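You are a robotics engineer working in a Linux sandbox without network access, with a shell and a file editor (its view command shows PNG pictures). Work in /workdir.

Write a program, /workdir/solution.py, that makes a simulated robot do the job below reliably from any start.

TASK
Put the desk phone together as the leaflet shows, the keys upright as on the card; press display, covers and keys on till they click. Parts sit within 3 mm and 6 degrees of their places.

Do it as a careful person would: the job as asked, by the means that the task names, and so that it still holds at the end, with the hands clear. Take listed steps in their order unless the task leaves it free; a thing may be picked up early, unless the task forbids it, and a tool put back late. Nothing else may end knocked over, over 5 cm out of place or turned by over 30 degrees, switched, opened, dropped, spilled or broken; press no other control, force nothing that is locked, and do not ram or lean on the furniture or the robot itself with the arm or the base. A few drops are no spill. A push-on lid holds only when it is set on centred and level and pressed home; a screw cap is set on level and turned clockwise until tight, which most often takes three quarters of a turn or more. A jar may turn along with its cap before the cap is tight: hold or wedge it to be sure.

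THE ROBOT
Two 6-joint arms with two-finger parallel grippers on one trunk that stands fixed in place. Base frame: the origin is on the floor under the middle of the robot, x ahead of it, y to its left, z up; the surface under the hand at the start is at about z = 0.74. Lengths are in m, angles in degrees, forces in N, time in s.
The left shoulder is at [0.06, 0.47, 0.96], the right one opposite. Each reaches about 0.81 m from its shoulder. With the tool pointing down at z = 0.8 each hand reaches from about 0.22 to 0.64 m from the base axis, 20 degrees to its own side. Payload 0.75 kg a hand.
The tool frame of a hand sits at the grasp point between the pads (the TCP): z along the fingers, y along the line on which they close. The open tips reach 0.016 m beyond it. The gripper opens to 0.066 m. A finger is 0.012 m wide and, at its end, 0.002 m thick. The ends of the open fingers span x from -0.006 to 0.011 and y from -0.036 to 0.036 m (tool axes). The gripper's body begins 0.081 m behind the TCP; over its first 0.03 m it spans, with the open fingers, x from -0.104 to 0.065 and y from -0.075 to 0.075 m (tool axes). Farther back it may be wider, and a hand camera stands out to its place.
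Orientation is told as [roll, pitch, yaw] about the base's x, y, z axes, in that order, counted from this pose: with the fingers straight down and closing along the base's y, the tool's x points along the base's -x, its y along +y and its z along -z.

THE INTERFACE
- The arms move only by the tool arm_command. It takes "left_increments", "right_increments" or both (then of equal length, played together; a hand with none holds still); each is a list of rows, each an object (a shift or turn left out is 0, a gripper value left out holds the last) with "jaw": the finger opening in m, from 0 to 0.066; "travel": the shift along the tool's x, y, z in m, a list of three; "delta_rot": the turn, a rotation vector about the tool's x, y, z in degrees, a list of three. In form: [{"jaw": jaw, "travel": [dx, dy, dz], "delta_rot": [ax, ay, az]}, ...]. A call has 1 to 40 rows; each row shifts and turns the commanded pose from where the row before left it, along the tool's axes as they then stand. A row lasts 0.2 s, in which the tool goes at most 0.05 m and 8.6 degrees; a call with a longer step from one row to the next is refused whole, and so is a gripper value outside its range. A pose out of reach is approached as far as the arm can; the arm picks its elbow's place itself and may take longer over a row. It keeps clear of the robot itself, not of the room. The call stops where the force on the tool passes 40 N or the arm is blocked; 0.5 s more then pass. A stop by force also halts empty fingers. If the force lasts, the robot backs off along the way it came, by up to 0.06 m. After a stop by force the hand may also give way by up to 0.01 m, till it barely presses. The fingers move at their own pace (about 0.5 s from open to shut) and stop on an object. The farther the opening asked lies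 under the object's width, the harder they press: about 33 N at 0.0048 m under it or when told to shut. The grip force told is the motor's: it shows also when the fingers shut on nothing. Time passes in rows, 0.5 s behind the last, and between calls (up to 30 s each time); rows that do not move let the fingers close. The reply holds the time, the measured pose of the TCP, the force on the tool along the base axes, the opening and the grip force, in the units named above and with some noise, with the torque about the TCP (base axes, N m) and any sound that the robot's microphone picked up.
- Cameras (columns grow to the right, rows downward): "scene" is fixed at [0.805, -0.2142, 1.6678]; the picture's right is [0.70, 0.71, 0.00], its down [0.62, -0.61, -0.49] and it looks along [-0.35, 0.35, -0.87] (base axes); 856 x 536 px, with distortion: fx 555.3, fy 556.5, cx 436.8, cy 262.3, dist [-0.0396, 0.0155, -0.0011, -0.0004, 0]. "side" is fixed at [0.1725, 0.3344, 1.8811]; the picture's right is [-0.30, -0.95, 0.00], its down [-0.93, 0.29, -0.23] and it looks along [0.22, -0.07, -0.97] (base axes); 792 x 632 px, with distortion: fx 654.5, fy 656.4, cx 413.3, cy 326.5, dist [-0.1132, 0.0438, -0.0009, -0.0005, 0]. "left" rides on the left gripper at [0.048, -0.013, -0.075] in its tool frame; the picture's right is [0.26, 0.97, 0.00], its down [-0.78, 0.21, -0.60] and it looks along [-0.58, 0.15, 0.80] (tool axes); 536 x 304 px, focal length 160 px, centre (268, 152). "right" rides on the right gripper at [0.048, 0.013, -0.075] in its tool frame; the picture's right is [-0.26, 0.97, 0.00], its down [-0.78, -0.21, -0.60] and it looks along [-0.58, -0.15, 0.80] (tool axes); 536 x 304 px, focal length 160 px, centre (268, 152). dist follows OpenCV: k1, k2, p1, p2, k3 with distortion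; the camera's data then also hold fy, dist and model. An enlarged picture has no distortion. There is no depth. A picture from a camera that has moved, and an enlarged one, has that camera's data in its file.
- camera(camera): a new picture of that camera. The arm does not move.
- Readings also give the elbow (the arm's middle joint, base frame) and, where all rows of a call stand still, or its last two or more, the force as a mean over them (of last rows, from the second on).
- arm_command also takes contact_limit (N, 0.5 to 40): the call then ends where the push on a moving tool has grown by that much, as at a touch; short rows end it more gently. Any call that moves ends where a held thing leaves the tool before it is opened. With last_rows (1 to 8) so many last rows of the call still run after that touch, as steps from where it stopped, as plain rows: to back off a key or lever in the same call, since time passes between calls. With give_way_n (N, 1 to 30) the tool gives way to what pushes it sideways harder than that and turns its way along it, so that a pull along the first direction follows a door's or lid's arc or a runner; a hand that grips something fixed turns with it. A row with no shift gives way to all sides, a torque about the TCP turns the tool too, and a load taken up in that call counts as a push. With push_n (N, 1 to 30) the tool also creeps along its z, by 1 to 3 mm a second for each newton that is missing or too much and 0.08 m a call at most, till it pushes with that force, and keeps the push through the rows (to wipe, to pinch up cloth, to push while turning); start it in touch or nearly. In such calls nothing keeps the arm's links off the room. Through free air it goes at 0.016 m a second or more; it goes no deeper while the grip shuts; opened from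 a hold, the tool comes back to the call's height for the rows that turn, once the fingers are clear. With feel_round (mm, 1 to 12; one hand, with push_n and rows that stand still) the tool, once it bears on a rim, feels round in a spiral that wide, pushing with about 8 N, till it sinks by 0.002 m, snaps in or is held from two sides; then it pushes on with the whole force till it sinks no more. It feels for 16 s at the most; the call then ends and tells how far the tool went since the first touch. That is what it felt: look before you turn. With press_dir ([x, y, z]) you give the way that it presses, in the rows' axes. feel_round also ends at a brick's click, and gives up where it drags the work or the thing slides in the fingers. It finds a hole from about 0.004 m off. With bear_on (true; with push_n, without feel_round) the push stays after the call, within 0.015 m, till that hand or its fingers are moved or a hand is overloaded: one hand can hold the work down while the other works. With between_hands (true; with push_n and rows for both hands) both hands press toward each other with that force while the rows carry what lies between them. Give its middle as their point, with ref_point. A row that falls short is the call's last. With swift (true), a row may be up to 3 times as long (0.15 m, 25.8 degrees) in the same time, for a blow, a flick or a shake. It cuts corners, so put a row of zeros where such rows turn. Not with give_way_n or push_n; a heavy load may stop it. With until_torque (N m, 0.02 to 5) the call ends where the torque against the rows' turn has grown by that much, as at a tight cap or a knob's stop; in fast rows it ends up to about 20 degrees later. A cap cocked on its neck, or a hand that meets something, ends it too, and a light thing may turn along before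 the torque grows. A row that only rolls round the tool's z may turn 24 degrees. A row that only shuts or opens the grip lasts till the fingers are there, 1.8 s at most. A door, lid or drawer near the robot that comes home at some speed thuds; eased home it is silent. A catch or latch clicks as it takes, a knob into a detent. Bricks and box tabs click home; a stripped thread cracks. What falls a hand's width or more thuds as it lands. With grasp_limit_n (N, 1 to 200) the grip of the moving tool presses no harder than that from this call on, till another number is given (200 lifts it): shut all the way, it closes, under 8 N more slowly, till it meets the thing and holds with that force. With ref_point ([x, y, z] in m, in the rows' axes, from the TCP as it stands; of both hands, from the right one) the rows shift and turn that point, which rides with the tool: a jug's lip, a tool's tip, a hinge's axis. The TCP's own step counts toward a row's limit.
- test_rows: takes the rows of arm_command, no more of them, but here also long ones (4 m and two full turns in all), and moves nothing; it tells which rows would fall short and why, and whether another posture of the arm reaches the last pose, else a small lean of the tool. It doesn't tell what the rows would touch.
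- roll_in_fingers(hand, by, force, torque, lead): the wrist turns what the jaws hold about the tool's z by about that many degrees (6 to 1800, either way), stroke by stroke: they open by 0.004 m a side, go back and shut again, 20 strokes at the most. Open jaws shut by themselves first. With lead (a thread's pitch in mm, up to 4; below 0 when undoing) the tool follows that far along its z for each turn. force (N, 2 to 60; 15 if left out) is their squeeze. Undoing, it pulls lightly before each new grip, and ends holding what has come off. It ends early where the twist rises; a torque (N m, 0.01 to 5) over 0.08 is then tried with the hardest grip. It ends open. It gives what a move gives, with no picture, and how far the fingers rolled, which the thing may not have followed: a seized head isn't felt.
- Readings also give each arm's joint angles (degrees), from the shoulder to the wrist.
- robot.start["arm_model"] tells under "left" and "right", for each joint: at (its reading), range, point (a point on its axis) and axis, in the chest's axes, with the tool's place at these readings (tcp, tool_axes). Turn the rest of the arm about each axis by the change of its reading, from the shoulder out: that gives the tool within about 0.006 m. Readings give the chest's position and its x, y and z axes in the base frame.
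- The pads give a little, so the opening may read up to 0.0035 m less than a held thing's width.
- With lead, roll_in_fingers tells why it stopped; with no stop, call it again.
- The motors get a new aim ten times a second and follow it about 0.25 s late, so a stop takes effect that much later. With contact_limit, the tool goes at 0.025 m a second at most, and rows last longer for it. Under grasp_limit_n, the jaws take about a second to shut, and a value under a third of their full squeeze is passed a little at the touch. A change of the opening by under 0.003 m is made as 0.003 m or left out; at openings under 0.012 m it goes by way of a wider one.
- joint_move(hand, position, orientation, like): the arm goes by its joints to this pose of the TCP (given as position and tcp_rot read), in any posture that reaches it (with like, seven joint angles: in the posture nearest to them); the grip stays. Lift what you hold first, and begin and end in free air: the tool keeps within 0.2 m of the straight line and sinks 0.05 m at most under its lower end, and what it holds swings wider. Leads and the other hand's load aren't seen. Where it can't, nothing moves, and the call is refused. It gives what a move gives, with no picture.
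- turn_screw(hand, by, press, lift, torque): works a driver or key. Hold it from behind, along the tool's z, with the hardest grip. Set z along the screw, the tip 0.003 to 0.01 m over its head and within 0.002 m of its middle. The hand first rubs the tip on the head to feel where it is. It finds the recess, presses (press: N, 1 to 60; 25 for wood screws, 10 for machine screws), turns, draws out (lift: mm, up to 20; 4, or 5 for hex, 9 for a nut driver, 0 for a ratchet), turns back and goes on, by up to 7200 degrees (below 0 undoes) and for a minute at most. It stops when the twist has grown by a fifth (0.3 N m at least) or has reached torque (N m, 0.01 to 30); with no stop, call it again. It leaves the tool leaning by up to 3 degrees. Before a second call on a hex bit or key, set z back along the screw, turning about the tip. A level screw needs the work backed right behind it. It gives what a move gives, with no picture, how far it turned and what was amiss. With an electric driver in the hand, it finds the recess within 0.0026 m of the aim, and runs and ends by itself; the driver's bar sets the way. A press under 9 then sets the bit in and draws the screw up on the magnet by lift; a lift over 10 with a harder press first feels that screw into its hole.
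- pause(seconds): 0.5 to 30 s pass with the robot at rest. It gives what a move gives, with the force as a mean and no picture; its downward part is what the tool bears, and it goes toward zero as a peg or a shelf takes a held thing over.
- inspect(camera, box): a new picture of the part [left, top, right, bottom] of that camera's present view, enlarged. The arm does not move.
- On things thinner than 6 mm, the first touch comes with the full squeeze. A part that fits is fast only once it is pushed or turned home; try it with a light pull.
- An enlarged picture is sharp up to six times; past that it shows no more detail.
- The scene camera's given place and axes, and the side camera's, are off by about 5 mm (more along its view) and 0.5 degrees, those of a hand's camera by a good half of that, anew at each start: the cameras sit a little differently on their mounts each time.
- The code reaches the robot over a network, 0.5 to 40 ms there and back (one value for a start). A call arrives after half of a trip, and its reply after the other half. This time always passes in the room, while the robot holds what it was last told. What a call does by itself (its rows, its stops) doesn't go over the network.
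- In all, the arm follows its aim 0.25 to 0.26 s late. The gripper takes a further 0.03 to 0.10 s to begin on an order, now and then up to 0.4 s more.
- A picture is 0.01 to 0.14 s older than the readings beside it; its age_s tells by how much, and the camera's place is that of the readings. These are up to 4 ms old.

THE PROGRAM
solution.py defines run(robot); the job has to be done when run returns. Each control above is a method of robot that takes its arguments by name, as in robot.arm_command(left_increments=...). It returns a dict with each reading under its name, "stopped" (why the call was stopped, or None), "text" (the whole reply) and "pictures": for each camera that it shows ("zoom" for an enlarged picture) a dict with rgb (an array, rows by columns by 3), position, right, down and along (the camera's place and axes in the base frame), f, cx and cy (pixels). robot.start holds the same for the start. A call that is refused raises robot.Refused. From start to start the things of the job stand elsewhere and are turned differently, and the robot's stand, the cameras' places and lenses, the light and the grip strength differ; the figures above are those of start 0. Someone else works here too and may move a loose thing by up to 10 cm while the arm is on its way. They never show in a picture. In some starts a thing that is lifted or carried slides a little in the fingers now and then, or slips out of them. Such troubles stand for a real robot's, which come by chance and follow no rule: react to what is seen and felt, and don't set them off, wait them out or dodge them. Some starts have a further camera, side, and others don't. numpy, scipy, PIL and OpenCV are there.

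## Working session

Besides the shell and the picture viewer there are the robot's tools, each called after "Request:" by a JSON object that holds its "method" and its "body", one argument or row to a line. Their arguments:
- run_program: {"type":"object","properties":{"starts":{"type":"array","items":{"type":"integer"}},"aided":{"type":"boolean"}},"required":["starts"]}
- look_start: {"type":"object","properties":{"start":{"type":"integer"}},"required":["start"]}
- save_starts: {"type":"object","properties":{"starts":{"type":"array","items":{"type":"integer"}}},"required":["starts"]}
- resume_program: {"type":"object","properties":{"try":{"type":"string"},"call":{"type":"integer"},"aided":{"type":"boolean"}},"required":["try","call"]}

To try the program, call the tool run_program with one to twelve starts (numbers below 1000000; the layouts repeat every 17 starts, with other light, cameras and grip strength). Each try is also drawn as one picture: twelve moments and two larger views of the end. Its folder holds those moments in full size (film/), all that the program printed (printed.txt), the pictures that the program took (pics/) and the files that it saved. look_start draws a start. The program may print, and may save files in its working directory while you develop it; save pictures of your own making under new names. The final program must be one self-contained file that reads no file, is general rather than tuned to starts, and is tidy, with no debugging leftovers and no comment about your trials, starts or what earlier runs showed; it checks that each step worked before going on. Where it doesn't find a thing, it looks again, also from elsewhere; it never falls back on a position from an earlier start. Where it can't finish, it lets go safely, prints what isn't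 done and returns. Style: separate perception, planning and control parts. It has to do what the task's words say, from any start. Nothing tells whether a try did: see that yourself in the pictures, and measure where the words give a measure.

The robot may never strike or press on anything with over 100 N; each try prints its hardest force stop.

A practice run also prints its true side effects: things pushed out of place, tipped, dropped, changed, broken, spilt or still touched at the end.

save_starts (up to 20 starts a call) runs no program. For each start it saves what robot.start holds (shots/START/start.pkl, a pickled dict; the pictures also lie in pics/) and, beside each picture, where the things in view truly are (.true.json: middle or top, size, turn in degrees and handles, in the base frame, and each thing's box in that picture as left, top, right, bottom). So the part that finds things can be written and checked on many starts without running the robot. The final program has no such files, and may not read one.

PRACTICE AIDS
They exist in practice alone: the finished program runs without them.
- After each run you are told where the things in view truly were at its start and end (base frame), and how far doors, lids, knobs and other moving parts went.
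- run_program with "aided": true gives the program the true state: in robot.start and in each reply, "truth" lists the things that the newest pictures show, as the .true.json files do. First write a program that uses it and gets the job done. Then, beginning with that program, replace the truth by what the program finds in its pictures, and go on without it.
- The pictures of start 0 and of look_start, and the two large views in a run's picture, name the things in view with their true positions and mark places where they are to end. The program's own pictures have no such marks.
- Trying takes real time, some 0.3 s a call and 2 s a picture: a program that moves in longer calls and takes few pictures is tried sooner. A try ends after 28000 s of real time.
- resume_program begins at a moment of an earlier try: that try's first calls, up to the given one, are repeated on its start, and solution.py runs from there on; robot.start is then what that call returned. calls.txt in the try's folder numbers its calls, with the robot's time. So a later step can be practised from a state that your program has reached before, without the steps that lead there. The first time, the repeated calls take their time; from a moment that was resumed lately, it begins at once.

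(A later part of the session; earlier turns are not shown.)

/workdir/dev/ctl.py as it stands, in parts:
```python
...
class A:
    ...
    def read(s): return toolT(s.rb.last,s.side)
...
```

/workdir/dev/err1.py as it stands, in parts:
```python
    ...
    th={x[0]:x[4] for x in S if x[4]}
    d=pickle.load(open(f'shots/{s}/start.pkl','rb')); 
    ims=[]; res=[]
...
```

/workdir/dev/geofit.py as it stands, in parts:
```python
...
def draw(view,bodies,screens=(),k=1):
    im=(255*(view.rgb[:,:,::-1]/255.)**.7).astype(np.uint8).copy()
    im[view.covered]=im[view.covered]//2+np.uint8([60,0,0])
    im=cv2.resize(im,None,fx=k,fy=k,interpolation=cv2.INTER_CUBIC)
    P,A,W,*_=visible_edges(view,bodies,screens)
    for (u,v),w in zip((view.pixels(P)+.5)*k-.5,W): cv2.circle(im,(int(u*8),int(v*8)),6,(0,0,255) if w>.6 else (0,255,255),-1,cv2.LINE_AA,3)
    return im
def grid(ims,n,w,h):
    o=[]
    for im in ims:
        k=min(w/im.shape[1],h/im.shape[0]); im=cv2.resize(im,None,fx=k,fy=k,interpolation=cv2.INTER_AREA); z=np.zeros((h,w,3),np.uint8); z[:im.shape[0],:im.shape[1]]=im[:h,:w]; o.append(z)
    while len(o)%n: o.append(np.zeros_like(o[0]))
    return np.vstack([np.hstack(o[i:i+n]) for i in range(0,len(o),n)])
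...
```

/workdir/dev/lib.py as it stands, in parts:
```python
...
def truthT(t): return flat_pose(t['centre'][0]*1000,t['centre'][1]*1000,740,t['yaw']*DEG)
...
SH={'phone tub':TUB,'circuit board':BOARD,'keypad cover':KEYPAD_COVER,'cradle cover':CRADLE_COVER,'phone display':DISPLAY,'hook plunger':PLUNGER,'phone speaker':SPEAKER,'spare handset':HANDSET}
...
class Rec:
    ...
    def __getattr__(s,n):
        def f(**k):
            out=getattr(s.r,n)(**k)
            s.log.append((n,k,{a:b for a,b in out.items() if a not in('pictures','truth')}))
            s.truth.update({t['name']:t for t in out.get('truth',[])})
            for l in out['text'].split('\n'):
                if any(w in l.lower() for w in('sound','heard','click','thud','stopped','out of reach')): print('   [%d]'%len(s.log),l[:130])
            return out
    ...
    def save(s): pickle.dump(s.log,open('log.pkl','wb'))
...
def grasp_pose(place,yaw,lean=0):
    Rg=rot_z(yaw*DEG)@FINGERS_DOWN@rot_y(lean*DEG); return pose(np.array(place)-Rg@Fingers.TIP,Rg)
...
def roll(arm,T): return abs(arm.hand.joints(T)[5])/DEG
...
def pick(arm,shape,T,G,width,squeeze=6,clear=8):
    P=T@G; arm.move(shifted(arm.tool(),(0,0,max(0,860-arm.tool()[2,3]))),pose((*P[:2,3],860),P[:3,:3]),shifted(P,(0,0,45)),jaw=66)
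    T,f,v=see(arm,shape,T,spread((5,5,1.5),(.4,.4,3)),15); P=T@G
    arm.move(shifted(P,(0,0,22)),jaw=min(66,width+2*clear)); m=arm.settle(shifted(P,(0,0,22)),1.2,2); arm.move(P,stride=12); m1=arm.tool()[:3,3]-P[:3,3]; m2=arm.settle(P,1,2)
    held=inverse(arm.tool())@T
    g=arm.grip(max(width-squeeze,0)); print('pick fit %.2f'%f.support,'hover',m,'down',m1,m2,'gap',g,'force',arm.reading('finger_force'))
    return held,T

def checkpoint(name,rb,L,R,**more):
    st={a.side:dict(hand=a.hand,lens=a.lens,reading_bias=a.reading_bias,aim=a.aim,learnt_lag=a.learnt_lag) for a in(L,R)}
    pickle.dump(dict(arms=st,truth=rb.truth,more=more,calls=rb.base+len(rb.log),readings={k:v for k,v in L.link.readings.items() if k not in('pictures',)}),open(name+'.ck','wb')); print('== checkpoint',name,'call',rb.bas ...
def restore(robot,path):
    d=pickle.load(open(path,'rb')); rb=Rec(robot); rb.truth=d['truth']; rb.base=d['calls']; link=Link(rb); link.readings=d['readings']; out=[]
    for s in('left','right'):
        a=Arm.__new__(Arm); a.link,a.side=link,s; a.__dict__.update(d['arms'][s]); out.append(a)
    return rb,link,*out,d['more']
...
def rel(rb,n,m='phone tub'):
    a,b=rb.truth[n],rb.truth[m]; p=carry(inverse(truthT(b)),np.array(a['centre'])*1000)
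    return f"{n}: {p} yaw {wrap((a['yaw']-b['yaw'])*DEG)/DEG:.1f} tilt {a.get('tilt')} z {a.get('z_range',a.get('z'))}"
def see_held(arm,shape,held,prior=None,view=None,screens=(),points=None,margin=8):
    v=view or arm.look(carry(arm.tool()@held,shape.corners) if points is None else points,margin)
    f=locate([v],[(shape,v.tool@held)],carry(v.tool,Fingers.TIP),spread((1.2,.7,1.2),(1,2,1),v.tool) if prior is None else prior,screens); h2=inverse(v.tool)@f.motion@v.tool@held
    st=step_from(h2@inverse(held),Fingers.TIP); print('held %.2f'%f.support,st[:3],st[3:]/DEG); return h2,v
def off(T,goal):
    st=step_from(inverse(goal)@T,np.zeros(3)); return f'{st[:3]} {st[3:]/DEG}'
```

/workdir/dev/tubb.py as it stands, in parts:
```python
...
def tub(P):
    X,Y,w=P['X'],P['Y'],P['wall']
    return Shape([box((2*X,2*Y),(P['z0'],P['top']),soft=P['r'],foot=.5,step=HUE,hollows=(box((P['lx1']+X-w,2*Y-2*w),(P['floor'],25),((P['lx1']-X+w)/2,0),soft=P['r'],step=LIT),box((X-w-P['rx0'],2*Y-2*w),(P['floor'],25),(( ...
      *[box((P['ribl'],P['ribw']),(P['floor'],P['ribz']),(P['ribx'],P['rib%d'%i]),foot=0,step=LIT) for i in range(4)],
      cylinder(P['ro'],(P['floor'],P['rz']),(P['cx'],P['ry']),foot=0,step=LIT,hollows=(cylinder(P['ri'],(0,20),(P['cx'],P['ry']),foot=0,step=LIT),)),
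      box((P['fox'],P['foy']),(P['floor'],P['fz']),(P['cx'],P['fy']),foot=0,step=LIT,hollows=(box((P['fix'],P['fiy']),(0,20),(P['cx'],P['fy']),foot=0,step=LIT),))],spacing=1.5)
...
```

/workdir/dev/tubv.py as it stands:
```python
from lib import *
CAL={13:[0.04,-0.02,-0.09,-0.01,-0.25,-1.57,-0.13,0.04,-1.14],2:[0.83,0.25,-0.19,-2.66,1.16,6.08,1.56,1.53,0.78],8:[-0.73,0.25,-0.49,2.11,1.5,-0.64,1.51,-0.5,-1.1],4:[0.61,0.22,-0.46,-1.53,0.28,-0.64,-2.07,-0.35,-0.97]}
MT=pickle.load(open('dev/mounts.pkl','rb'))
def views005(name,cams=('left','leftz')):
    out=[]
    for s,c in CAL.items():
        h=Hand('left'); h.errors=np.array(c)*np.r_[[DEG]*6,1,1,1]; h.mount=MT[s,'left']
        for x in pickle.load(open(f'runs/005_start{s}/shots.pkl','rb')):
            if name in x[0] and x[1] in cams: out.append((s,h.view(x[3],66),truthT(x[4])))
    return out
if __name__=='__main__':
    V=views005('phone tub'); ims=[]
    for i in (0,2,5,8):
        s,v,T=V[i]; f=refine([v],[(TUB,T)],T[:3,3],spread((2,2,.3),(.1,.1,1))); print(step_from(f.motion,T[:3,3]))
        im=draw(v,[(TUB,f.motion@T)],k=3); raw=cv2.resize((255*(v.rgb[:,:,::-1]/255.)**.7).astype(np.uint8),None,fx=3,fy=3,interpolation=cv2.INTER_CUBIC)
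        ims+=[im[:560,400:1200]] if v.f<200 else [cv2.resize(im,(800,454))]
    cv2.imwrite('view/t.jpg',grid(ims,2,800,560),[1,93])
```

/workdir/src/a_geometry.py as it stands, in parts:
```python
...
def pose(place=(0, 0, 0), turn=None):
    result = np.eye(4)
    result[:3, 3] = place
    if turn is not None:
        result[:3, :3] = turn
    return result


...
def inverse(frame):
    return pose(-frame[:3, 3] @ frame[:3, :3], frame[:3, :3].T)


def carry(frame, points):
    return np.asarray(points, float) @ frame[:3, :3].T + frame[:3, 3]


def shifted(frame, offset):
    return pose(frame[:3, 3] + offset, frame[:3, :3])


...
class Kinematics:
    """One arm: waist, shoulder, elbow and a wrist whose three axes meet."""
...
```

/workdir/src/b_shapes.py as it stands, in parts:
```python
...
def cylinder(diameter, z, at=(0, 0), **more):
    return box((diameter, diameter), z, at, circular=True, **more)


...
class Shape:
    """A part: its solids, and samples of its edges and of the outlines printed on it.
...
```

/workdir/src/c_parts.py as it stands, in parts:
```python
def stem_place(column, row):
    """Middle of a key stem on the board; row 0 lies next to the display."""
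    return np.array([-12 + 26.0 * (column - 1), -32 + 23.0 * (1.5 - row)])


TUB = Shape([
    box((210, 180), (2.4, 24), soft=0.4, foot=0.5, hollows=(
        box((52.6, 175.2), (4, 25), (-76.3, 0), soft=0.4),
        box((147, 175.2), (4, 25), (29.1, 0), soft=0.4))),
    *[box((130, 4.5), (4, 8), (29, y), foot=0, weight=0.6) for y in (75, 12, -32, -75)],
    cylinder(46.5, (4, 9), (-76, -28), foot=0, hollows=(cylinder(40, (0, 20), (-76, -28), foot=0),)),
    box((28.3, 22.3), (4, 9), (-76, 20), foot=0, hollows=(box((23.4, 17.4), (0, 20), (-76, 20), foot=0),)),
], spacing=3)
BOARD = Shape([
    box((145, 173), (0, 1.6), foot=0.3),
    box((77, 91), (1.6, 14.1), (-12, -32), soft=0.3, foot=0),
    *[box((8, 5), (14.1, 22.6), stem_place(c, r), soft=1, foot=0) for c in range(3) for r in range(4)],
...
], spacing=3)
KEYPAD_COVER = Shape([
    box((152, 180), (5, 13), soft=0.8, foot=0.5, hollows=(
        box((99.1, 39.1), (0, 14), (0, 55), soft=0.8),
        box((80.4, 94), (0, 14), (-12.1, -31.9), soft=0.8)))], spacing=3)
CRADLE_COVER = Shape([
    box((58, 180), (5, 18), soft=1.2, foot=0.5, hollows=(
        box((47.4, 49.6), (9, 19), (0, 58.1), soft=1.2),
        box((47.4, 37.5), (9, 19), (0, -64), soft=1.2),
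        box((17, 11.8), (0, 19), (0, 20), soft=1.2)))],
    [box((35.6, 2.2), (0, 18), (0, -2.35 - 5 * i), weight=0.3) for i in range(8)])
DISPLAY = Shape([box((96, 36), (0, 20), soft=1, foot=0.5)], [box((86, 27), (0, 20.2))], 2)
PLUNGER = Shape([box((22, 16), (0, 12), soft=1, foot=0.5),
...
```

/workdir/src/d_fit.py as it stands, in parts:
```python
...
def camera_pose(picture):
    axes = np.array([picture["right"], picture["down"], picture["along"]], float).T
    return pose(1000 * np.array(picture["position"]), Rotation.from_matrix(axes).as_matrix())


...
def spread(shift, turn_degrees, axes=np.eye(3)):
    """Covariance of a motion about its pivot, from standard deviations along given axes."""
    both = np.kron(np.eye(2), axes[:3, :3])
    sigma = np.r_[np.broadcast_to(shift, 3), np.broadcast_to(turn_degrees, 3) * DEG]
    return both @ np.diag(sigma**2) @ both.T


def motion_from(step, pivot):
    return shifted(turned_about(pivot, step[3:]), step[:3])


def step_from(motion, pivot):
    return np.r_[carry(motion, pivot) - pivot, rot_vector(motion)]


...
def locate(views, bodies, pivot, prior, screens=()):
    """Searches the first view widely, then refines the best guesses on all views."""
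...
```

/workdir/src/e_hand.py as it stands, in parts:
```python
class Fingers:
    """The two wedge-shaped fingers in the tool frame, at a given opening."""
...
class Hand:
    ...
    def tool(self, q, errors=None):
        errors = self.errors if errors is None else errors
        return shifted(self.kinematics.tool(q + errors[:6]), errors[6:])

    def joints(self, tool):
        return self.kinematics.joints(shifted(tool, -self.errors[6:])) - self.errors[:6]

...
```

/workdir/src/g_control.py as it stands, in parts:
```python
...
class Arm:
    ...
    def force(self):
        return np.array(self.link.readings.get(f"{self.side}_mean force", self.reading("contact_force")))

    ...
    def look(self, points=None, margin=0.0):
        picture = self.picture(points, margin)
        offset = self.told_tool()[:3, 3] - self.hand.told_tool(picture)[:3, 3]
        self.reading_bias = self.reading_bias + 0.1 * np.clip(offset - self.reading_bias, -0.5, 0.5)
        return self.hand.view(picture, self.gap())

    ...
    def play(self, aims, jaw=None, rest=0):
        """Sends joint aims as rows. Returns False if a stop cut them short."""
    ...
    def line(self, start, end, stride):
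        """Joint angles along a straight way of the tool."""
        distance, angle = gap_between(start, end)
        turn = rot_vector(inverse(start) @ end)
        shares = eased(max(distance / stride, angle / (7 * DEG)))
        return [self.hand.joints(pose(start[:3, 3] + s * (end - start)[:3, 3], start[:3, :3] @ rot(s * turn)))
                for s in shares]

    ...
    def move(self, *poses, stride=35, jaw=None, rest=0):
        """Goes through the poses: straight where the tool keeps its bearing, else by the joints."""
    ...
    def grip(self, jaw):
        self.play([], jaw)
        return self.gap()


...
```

View /workdir/view/t.jpg

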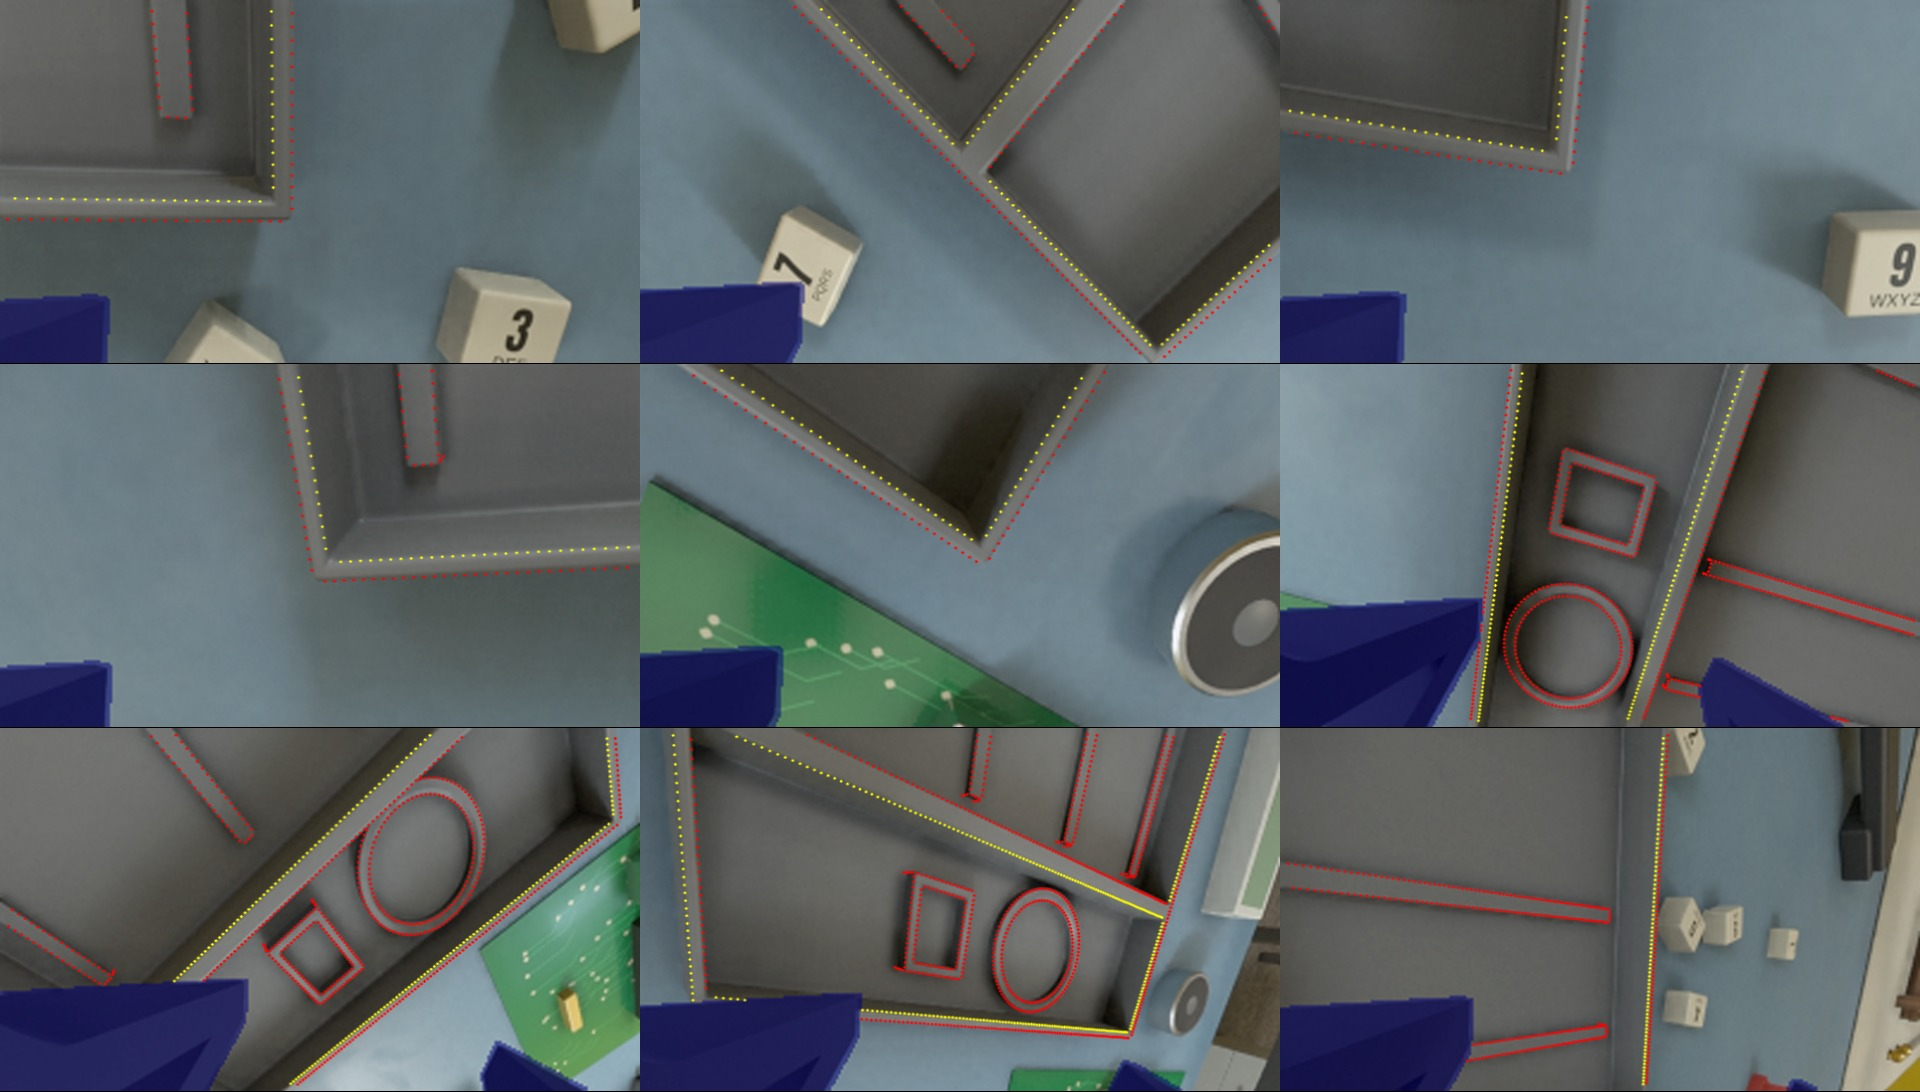

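```bash
cd /workdir; python3 - <<'E'
s=open('src/c_parts.py').read()
a=s.index('TUB = '); b=s.index('BOARD = ')
s=s[:a]+'''TUB = Shape([
    box((210, 180), (0.5, 24), soft=1, foot=0.3, step=HUE, hollows=(
        box((52.6, 174.8), (3, 25), (-76.1, 0), soft=1, step=LIT),
        box((146.8, 174.8), (3, 25), (29, 0), soft=1, step=LIT))),
    *[box((129.5, 4.5), (3, 8), (29, y), foot=0, weight=0.6, step=LIT) for y in (75, 12, -32, -75)],
    cylinder(46.5, (3, 9.5), (-76, -28), foot=0, step=LIT,
             hollows=(cylinder(39, (0, 20), (-76, -28), foot=0, step=LIT),)),
    box((28.5, 22.5), (3, 10.7), (-76, 20), foot=0, step=LIT,
        hollows=(box((23, 17), (0, 20), (-76, 20), foot=0, step=LIT),)),
], spacing=3)
'''+s[b:]
a=s.index('KEYPAD_COVER = '); b=s.index('DISPLAY = ')
s=s[:a]+'''KEYPAD_COVER = Shape([
    box((152, 180), (5, 13), soft=0.8, foot=0.5, step=TOP, hollows=(
        box((99.1, 39.1), (0, 14), (0, 55), soft=0.8, step=TOP),
        box((80.4, 94), (0, 14), (-12.1, -31.9), soft=0.8, step=TOP)))], spacing=3)
CRADLE_COVER = Shape([
    box((58, 180), (5, 18), soft=1.2, foot=0.5, step=TOP, hollows=(
        box((47.4, 49.6), (9, 19), (0, 58.1), soft=1.2, step=LIT),
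        box((47.4, 37.5), (9, 19), (0, -64), soft=1.2, step=LIT),
        box((16.5, 11.3), (0, 19), (0, 20), soft=1.2, step=TOP)))],
    [box((35.6, 2.2), (0, 18), (0, -2.35 - 5 * i), weight=0.3, step=DARK) for i in range(8)])
'''.replace('step=TOP','step=LIT').replace('foot=0.5, step=LIT, hollows=(\n        box((47.4','foot=0.5, step=HUE, hollows=(\n        box((47.4').replace(', step=DARK','')+s[b:]
open('src/c_parts.py','w').write(s)
E
cat > dev/t1.py <<'E'
from tubv import *
rng=np.random.default_rng(0)
for name in('phone tub','cradle cover','keypad cover','circuit board'):
    sh=SH[name]; E=[]
    for s,v,T in views005(name):
        T0=motion_from(rng.normal(size=6)*[3,3,1,.005,.005,.02],T[:3,3])@T
        f=locate([v],[(sh,T0)],T0[:3,3],spread((4,4,2),(.6,.6,2))); st=step_from(inverse(T)@f.motion@T0,np.zeros(3)); E.append(np.r_[st[:3],st[3:]/DEG,f.support])
    E=np.array(E); print(name,len(E),'mean',E.mean(0),'sd',E.std(0),'min support',E[:,6].min())
E
python3 dev/t1.py
```

```text
phone tub 32 mean [ 0.26 -0.31 -0.32  0.05  0.    0.05  0.81] sd [0.52 0.56 1.07 0.25 0.18 0.4  0.02] min support 0.7426896001611811
cradle cover 12 mean [ 0.28 -0.03 -0.15  0.02  0.22  0.01  0.85] sd [0.51 0.63 0.36 0.2  0.22 0.26 0.01] min support 0.8172384576794172
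keypad cover 12 mean [-0.16  0.13  0.03 -0.01  0.    0.11  0.81] sd [0.47 0.36 0.25 0.12 0.15 0.11 0.02] min support 0.7554727406521644
circuit board 48 mean [-0.09 -0.29  0.02 -0.1  -0.01 -0.08  0.83] sd [0.41 0.35 0.28 0.11 0.14 0.1  0.01] min support 0.7943799293035497
```

```bash
cd /workdir; cat > dev/t1.py <<'E'
from lib import *
K=Kinematics((60,470,960))
def told(o): return pose(1000*np.array(o['left_position']),Rotation.from_euler('xyz',o['left_tcp_rot'],degrees=True).as_matrix()@FINGERS_DOWN)
def jac(q):
    T=K.tool(q); return np.array([step_from(K.tool(q+1e-5*e)@inverse(T),T[:3,3])/1e-5 for e in np.eye(6)]).T
for run in('011_start0','011_start13','010_start0','009_start13','007_start2'):
  try: log=pickle.load(open(f'runs/{run}/log.pkl','rb'))
  except Exception as e: print(e); continue
  X=[];Y=[];cmd=None;Ld=[]
  for x in log:
    n,k,o=x[:3]
    if n=='joint_move' and k['hand']=='left': cmd=pose(1000*np.array(k['position']),Rotation.from_euler('xyz',k['orientation'],degrees=True).as_matrix()@FINGERS_DOWN)
    if n=='arm_command' and 'left_increments' in k and cmd is not None:
        for r in k['left_increments']: cmd=cmd@pose(1000*np.array(r.get('travel',(0,0,0))),rot(np.array(r.get('delta_rot',(0,0,0)))*DEG))
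        if o['stopped']: cmd=None; continue
        q=K.joints(told(o)); w=np.r_[np.array(o.get('left_mean force',o['left_contact_force']))/1000,o['left_torque']]
        X.append(K.joints(cmd)-q); Y.append(-jac(q).T@w); Ld.append([305.9*np.sin(q[1])+300*np.sin(q[1]+q[2]),np.sin(q[1]+q[2])])
  X,Y,Ld=np.array(X),np.array(Y),np.array(Ld)
  if len(X)<10: continue
  print(run,len(X))
  for j in range(6):
    A=np.c_[Y[:,j],np.ones(len(X))]; c=np.linalg.lstsq(A,X[:,j],rcond=None)[0]; d=np.polyfit(X[:,j],Y[:,j],1); print(' q',j,'K %.0f..%.0f'%(d[0],1/c[0]),'zero lag %.2f'%(c[1]/DEG),'rms deg %.2f'%(np.std(A@c-X[:,j])/DEG),'tau range',np.percentile(Y[:,j],(2,98)))
E
python3 dev/t1.py
```

```text
011_start0 196
 q 0 K 24..792 zero lag -0.03 rms deg 0.09 tau range [-0.4   0.48]
 q 1 K 49..146 zero lag -0.64 rms deg 0.30 tau range [-1.01  1.28]
 q 2 K 119..359 zero lag -0.23 rms deg 0.20 tau range [-2.    1.35]
 q 3 K 1..712 zero lag 0.01 rms deg 0.15 tau range [-0.17  0.18]
 q 4 K 4..2736 zero lag 0.01 rms deg 0.20 tau range [-1.11  0.47]
 q 5 K 1..48 zero lag -0.11 rms deg 0.20 tau range [-0.05  0.04]
011_start13 196
 q 0 K 43..594 zero lag -0.03 rms deg 0.09 tau range [-0.55  0.48]
 q 1 K 53..127 zero lag -0.64 rms deg 0.27 tau range [-1.07  1.22]
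 q 2 K 111..384 zero lag -0.16 rms deg 0.17 tau range [-1.72  1.15]
 q 3 K -2..-1088 zero lag -0.02 rms deg 0.14 tau range [-0.19  0.2 ]
 q 4 K 26..319 zero lag -0.05 rms deg 0.19 tau range [-0.92  0.38]
 q 5 K 1..36 zero lag 0.01 rms deg 0.21 tau range [-0.04  0.05]
010_start0 48
 q 0 K 15..447 zero lag -0.07 rms deg 0.16 tau range [-0.53  0.48]
 q 1 K 47..117 zero lag -1.22 rms deg 0.90 tau range [-1.76  3.41]
 q 2 K 107..172 zero lag -0.27 rms deg 0.37 tau range [-2.4   2.38]
 q 3 K -9..-127 zero lag 0.03 rms deg 0.22 tau range [-0.29  0.19]
 q 4 K -26..-319 zero lag 0.06 rms deg 0.39 tau range [-1.34  1.58]
 q 5 K 2..11 zero lag -0.01 rms deg 0.35 tau range [-0.1   0.03]
009_start13 65
 q 0 K 22..424 zero lag 0.03 rms deg 0.13 tau range [-0.39  0.5 ]
 q 1 K 110..238 zero lag -0.70 rms deg 0.75 tau range [-1.33 11.96]
 q 2 K 133..228 zero lag -0.17 rms deg 0.31 tau range [-1.78  5.58]
 q 3 K -8..-89 zero lag 0.09 rms deg 0.24 tau range [-0.2   0.27]
 q 4 K 3..1963 zero lag -0.23 rms deg 0.42 tau range [-1.12  0.88]
 q 5 K 1..35 zero lag -0.04 rms deg 0.25 tau range [-0.07  0.05]
007_start2 57
 q 0 K 5..3193 zero lag -0.00 rms deg 0.13 tau range [-0.94  0.42]
 q 1 K 37..232 zero lag -0.75 rms deg 0.83 tau range [-1.01  5.94]
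 q 2 K 23..181 zero lag -0.27 rms deg 0.42 tau range [-0.64  1.43]
 q 3 K 12..175 zero lag 0.10 rms deg 0.14 tau range [-0.29  0.17]
 q 4 K 5..423 zero lag -0.14 rms deg 0.68 tau range [-1.63  0.98]
 q 5 K 2..37 zero lag 0.02 rms deg 0.19 tau range [-0.05  0.06]
```

```bash
cd /workdir; cat >> dev/lib.py <<'E'
STIFF=np.array([300,330,200,100,100,50.])*1000
def jac(arm,q,point):
    T=arm.hand.tool(q); p=carry(T,point); return np.array([step_from(arm.hand.tool(q+1e-5*e)@inverse(T),p)/1e-5 for e in np.eye(6)]).T
def push(arm,F,point=None,rows=2,rest=2):
    q=arm.joints(); d=jac(arm,q,Fingers.TIP if point is None else point)[:3].T@np.array(F,float)/STIFF; a=arm.aim
    return arm.play([a+d*(i+1)/rows for i in range(rows)],rest=rest)
E
cat > solution.py <<'E'
import sys; sys.path.insert(0,'/workdir/dev')
from lib import *
def run(robot):
    rb,link,L,R,more=restore(robot,'/workdir/runs/010_start0/cal.ck')
    B=shifted(truthT(rb.truth['circuit board']),(-2.8,-1.9,0)); T=shifted(truthT(rb.truth['eight keycap']),(-3,-3,0)); top=pose((*stem_place(1,2),22.6))
    G=min((grasp_pose((0,0,8),y) for y in(0,180)),key=lambda G:max(roll(L,T@G),roll(L,B@G)))
    held,T=pick(L,KEY,T,G,16); L.move(shifted(L.tool(),(0,0,70)))
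    L.move(shifted(B@top,(0,0,40))@inverse(held),shifted(B@top,(0,0,12))@inverse(held),rest=1)
    def relook():
        nonlocal held,B
        v=L.look(carry(B@top,[(-45,-45,0),(45,45,0),(-45,45,0),(45,-45,0)])); z=L.look(carry(L.tool()@held,KEY.corners),6)
        held,_=see_held(L,KEY,held,view=z); f=locate([v],[(BOARD,B)],(B@top)[:3,3],spread((2,2,1),(.3,.3,1)),[(KEY,v.tool@held)]); print('board %.2f'%f.support,off(f.motion@B@top,B@top)); B=f.motion@B
        cv2.imwrite(f'k{len(rb.log)}.png',grid([draw(v,[(BOARD,B),(KEY,v.tool@held)],k=1.5),draw(z,[(BOARD,B),(KEY,z.tool@held)],k=1.5)],2,804,456))
    relook(); checkpoint('key',rb,L,R,held=held,B=B)
    for o in((0,2.5),(0,-2),(2.5,0),(-2,0),(0,1.5),(1.5,0),(0,-1),(-1,0),(0,0)):
        goal=B@top@pose((*o,0)); L.move(shifted(B@top,(0,0,16))@inverse(held)); L.move(shifted(goal,(0,0,3))@inverse(held),stride=6,rest=1); print(o,'hover',off(L.tool()@held,B@top))
        L.move(shifted(goal,(0,0,-1))@inverse(held),stride=3,rest=2); print('   touch',off(L.tool()@held,B@top),L.force())
        for i in range(3):
            push(L,(0,0,-4)); print('   push',off(L.tool()@held,B@top),L.force())
            if L.force()[2]>9: break
        if (inverse(B@top)@L.tool()@held)[2,3]<-2.5: break
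    for i in range(10):
        push(L,(0,0,-4)); print('   press',off(L.tool()@held,B@top),L.force())
        if L.force()[2]>27: break
    relook(); L.grip(24); L.move(shifted(L.tool(),(0,0,50))); L.look(); print(rel(rb,'eight keycap','circuit board'),rb.truth['eight keycap'],rb.truth['circuit board'])
    rb.save(); print(' '*1500)
E
```

```text
(no output)
```

Request:
{"method": "resume_program", "body": {
  "try": "010_start0",
  "call": 32,
  "aided": true
}}

```text
start 0: the program ran to its end; ended at 97 s after 31 calls; force stops 0; side effects: none; picture: runs/012_start0/film.png
truly, at the start (base frame, m): phone tub middle [0.445, 0.2, 0.752], turned -90.0 degrees; circuit board middle [0.324, 0.402, 0.751], turned -91.0 degrees; phone speaker middle [0.293, 0.285, 0.748], turned 159.0 degrees; hook plunger middle [0.349, -0.091, 0.757], turned 50.0 degrees; spare handset middle [0.577, -0.184, 0.758], turned 139.0 degrees; phone display middle [0.277, 0.184, 0.75], turned -83.0 degrees; cradle cover middle [0.342, 0.621, 0.749], turned 163.0 degrees; keypad cover middle [0.541, 0.493, 0.746], turned 90.0 degrees; eight keycap middle [0.252, 0.102, 0.747], turned 47.0 degrees; star keycap middle [0.598, 0.178, 0.747], turned 30.0 degrees; three keycap middle [0.578, 0.073, 0.747], turned -8.0 degrees; five keycap middle [0.46, 0.005, 0.747], turned 104.0 degrees; pound keycap middle [0.589, 0.129, 0.747], turned 29.0 degrees; one keycap middle [0.453, -0.091, 0.747], turned -1.0 degrees; seven keycap middle [0.573, 0.235, 0.747], turned -168.0 degrees; zero keycap middle [0.457, 0.05, 0.747], turned 53.0 degrees
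truly, at the end (base frame, m): phone tub middle [0.445, 0.2, 0.752], turned -90.0 degrees; circuit board middle [0.318, 0.404, 0.751], turned -91.0 degrees; phone speaker middle [0.293, 0.285, 0.748], turned 159.0 degrees; hook plunger middle [0.349, -0.091, 0.757], turned 50.0 degrees; spare handset middle [0.577, -0.184, 0.758], turned 139.0 degrees; phone display middle [0.277, 0.184, 0.75], turned -83.0 degrees; cradle cover middle [0.342, 0.621, 0.749], turned 163.0 degrees; keypad cover middle [0.541, 0.493, 0.746], turned 90.0 degrees; eight keycap middle [0.274, 0.417, 0.763], turned -91.0 degrees; star keycap middle [0.598, 0.178, 0.747], turned 30.0 degrees; three keycap middle [0.578, 0.073, 0.747], turned -8.0 degrees; five keycap middle [0.46, 0.005, 0.747], turned 104.0 degrees; pound keycap middle [0.589, 0.129, 0.747], turned 29.0 degrees; one keycap middle [0.453, -0.091, 0.747], turned -1.0 degrees; seven keycap middle [0.573, 0.235, 0.747], turned -168.0 degrees; zero keycap middle [0.457, 0.05, 0.747], turned 53.0 degrees
 -6.35] [-1.    0.22 -0.1 ] [ 4.05 -1.81 10.56]
   [22] heard: snap
   press [-1.4  -3.84 -7.15] [-1.    0.23 -0.1 ] [ 4.25 -1.75 14.27]
   press [-1.38 -4.71 -7.24] [-1.2   0.23 -0.11] [ 3.2  -0.93 11.87]
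   press [-1.48 -4.92 -7.34] [-1.2   0.23 -0.11] [ 5.8  -1.34 15.67]
   press [-1.58 -5.03 -7.44] [-1.2   0.23 -0.21] [ 5.61 -3.28 19.94]
   press [-1.73 -5.22 -7.55] [-1.2   0.33 -0.11] [ 6.52 -3.03 22.89]
held 0.86 [ 0.11 -0.05 -0.28] [-0.1  -0.18 -0.04]
board 0.80 [-1.67 -5.26 -0.11] [ 0.05 -0.08 -0.31]
   [29] left hand out of reach, approached as far as the arm can: row 1 (row 1: the arm can't take that pose from this posture; short by 0
eight keycap: [-12.23 -44.22  23.  ] yaw 0.0 tilt 0 z None {'name': 'eight keycap', 'centre': [0.274, 0.417, 0.763], 'size': [0.019, 0.016, 0.015], 'yaw': -91.0, 'tilt': 0, 'foot_top_z': [0.755, 0.77]} {'name': 'circuit board', 'centre': [0.318, 0.404, 0.751], 'size': [0.145, 0.173, 0.023], 'yaw': -91.0, 'tilt': 0, 'foot_top_z': [0.74, 0.763]}
```

```bash
cd /workdir; cut -c1-220 runs/012_start0/printed.txt | head -60; ls runs/012_start0; python3 - <<'E'
import pickle
log=pickle.load(open('/workdir/runs/012_start0/log.pkl','rb'))
print(log[21][2].keys()); print([l for l in log[21][2]['text'].split('\n') if 'heard' in l]); print(log[28][2]['text'][:700])
E
```

```text
pick fit 0.86 hover [-0.24  0.18 -1.85] down [-0.49  0.06 -0.13] [-0.52  0.05 -0.14] gap 15.2 force 32.8
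held 0.81 [ 0.06 -0.54 -0.74] [-0.48 -1.72 -0.23]
board 0.79 [ 0.47 -0.15  0.29] [ 0.2  -0.04  0.04]
== checkpoint key call 42
(0, 2.5) hover [-1.16 -0.33  1.75] [-0.61 -0.01  0.19]
   touch [ 0.54  2.39 -1.18] [-0.01 -0.01 -0.18] [-1.78  0.51  2.07]
   push [ 0.43  1.93 -2.48] [-0.11 -0.01 -0.38] [-1.47  0.18  2.12]
   push [ 0.43  1.73 -2.58] [-0.11 -0.01 -0.38] [ 1.52 -0.43  2.06]
   push [-0.2   0.18 -4.79] [-0.5   0.32  0.01] [0.74 0.42 2.58]
   press [-0.2  -0.12 -5.19] [-0.5   0.32  0.01] [ 2.31 -0.1   2.05]
   press [-0.72 -1.69 -5.66] [-0.9   0.22 -0.1 ] [ 0.16 -0.55  2.37]
   press [-0.81 -2.09 -5.86] [-0.9   0.22 -0.1 ] [ 3.23 -0.6   4.53]
   press [-0.46 -2.32 -6.15] [-1.    0.12 -0.1 ] [ 4.16 -0.2   7.24]
   press [-0.71 -2.53 -6.35] [-1.    0.22 -0.1 ] [ 4.05 -1.81 10.56]
   [22] heard: snap
   press [-1.4  -3.84 -7.15] [-1.    0.23 -0.1 ] [ 4.25 -1.75 14.27]
   press [-1.38 -4.71 -7.24] [-1.2   0.23 -0.11] [ 3.2  -0.93 11.87]
   press [-1.48 -4.92 -7.34] [-1.2   0.23 -0.11] [ 5.8  -1.34 15.67]
   press [-1.58 -5.03 -7.44] [-1.2   0.23 -0.21] [ 5.61 -3.28 19.94]
   press [-1.73 -5.22 -7.55] [-1.2   0.33 -0.11] [ 6.52 -3.03 22.89]
held 0.86 [ 0.11 -0.05 -0.28] [-0.1  -0.18 -0.04]
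board 0.80 [-1.67 -5.26 -0.11] [ 0.05 -0.08 -0.31]
   [29] left hand out of reach, approached as far as the arm can: row 1 (row 1: the arm can't take that pose from this posture; short by 0
eight keycap: [-12.23 -44.22  23.  ] yaw 0.0 tilt 0 z None {'name': 'eight keycap', 'centre': [0.274, 0.417, 0.763], 'size': [0.019, 0.016, 0.015], 'yaw': -91.0, 'tilt': 0, 'foot_top_z': [0.755, 0.77]} {'name': 'circuit 
                                                                                                                                                                                                                            
calls.txt
film
film.png
k10.png
k28.png
key.ck
log.pkl
pics
printed.txt
solution.py
dict_keys(['stopped', 'text', 'time_s', 'left_position', 'left_tcp_rot', 'left_contact_force', 'left_mean force', 'left_torque', 'left_finger_gap', 'left_finger_force', 'left_joint angles', 'left_elbow', 'right_position', 'right_tcp_rot', 'right_contact_force', 'right_mean force', 'right_torque', 'right_finger_gap', 'right_finger_force', 'right_joint angles', 'right_elbow', "left joints allow a turn about the tool's z of", 'chest position', 'chest axes', 'heard'])
['heard: snap']
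time_s: 95.3
left_position: [0.2758, 0.4207, 0.7784]
left_tcp_rot: [-0.2, 0.9, 87.5]
left_contact_force: [1.8, 0.4, 0.5]
left_mean force: [1.21, 0.7, 1.4]
left_torque: [0.01, 0.12, 0.02]
left_finger_gap: 0.0246
left_finger_force: 0.1
left_joint angles: [12.1, 6.9, 0.0, 148.5, 2.2, 24.3, 97.6]
left_elbow: [0.1532, 0.4499, 1.2511]
left hand out of reach, approached as far as the arm can: row 1 (row 1: the arm can't take that pose from this posture; short by 0.0 m and 3.0 degrees)
right_position: [0.2525, -0.3956, 1.0025]
right_tcp_rot: [2.2, -1.4, -2.5]
right_contact_force: [1.4, -0.1, -0.2]
right_mean force: [0.94, 0.46, -0.06]
right_torque: [0.02, 0.02, 0.01]
right_finger_gap: 0.0659
right_f
```

```bash
cd /workdir; cat > dev/t1.py <<'E'
from lib import *
ims=[]; k=.5
g=np.stack(np.meshgrid(850-np.arange(640)/k,1000-np.arange(430)/k),-1)[...,::-1]
for s in range(17):
    st=pickle.load(open(f'shots/{s}/start.pkl','rb')); best=None
    for c in('scene','side'):
        if c not in st['pictures']: continue
        p=st['pictures'][c]; C=camera_pose(p); sc=-C[2,2]-C[0,3]/3000
        if best is None or sc>best[0]: best=(sc,p,C)
    _,p,C=best; P=np.concatenate([g,g[...,:1]*0+740],-1); loc=(P-C[:3,3])@C[:3,:3]
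    K=np.array([[p['f'],0,p['cx']],[0,p.get('fy',p['f']),p['cy']],[0,0,1]]); px=cv2.projectPoints(loc.reshape(-1,3),np.zeros(3),np.zeros(3),K,np.array(p.get('dist',[0]*5),float))[0].reshape(*g.shape)
    im=cv2.remap(p['rgb'],px[...,0].astype('f'),px[...,1].astype('f'),1)[:,:,::-1].copy()
    for x in(200,400,600,700,800): cv2.line(im,(0,int((1000-x)*k)),(640,int((1000-x)*k)),(0,0,255),1) if x in(200,700) else None
    cv2.putText(im,f'{s} {C[:3,3].round()}',(3,14),0,.5,(0,255,255)); ims.append(im)
cv2.imwrite('view/t.jpg',grid(ims[:9],3,640,430),[1,88]); cv2.imwrite('view/t2.jpg',grid(ims[9:],3,640,430),[1,88])
E
python3 dev/t1.py
```

```text
(no output)
```

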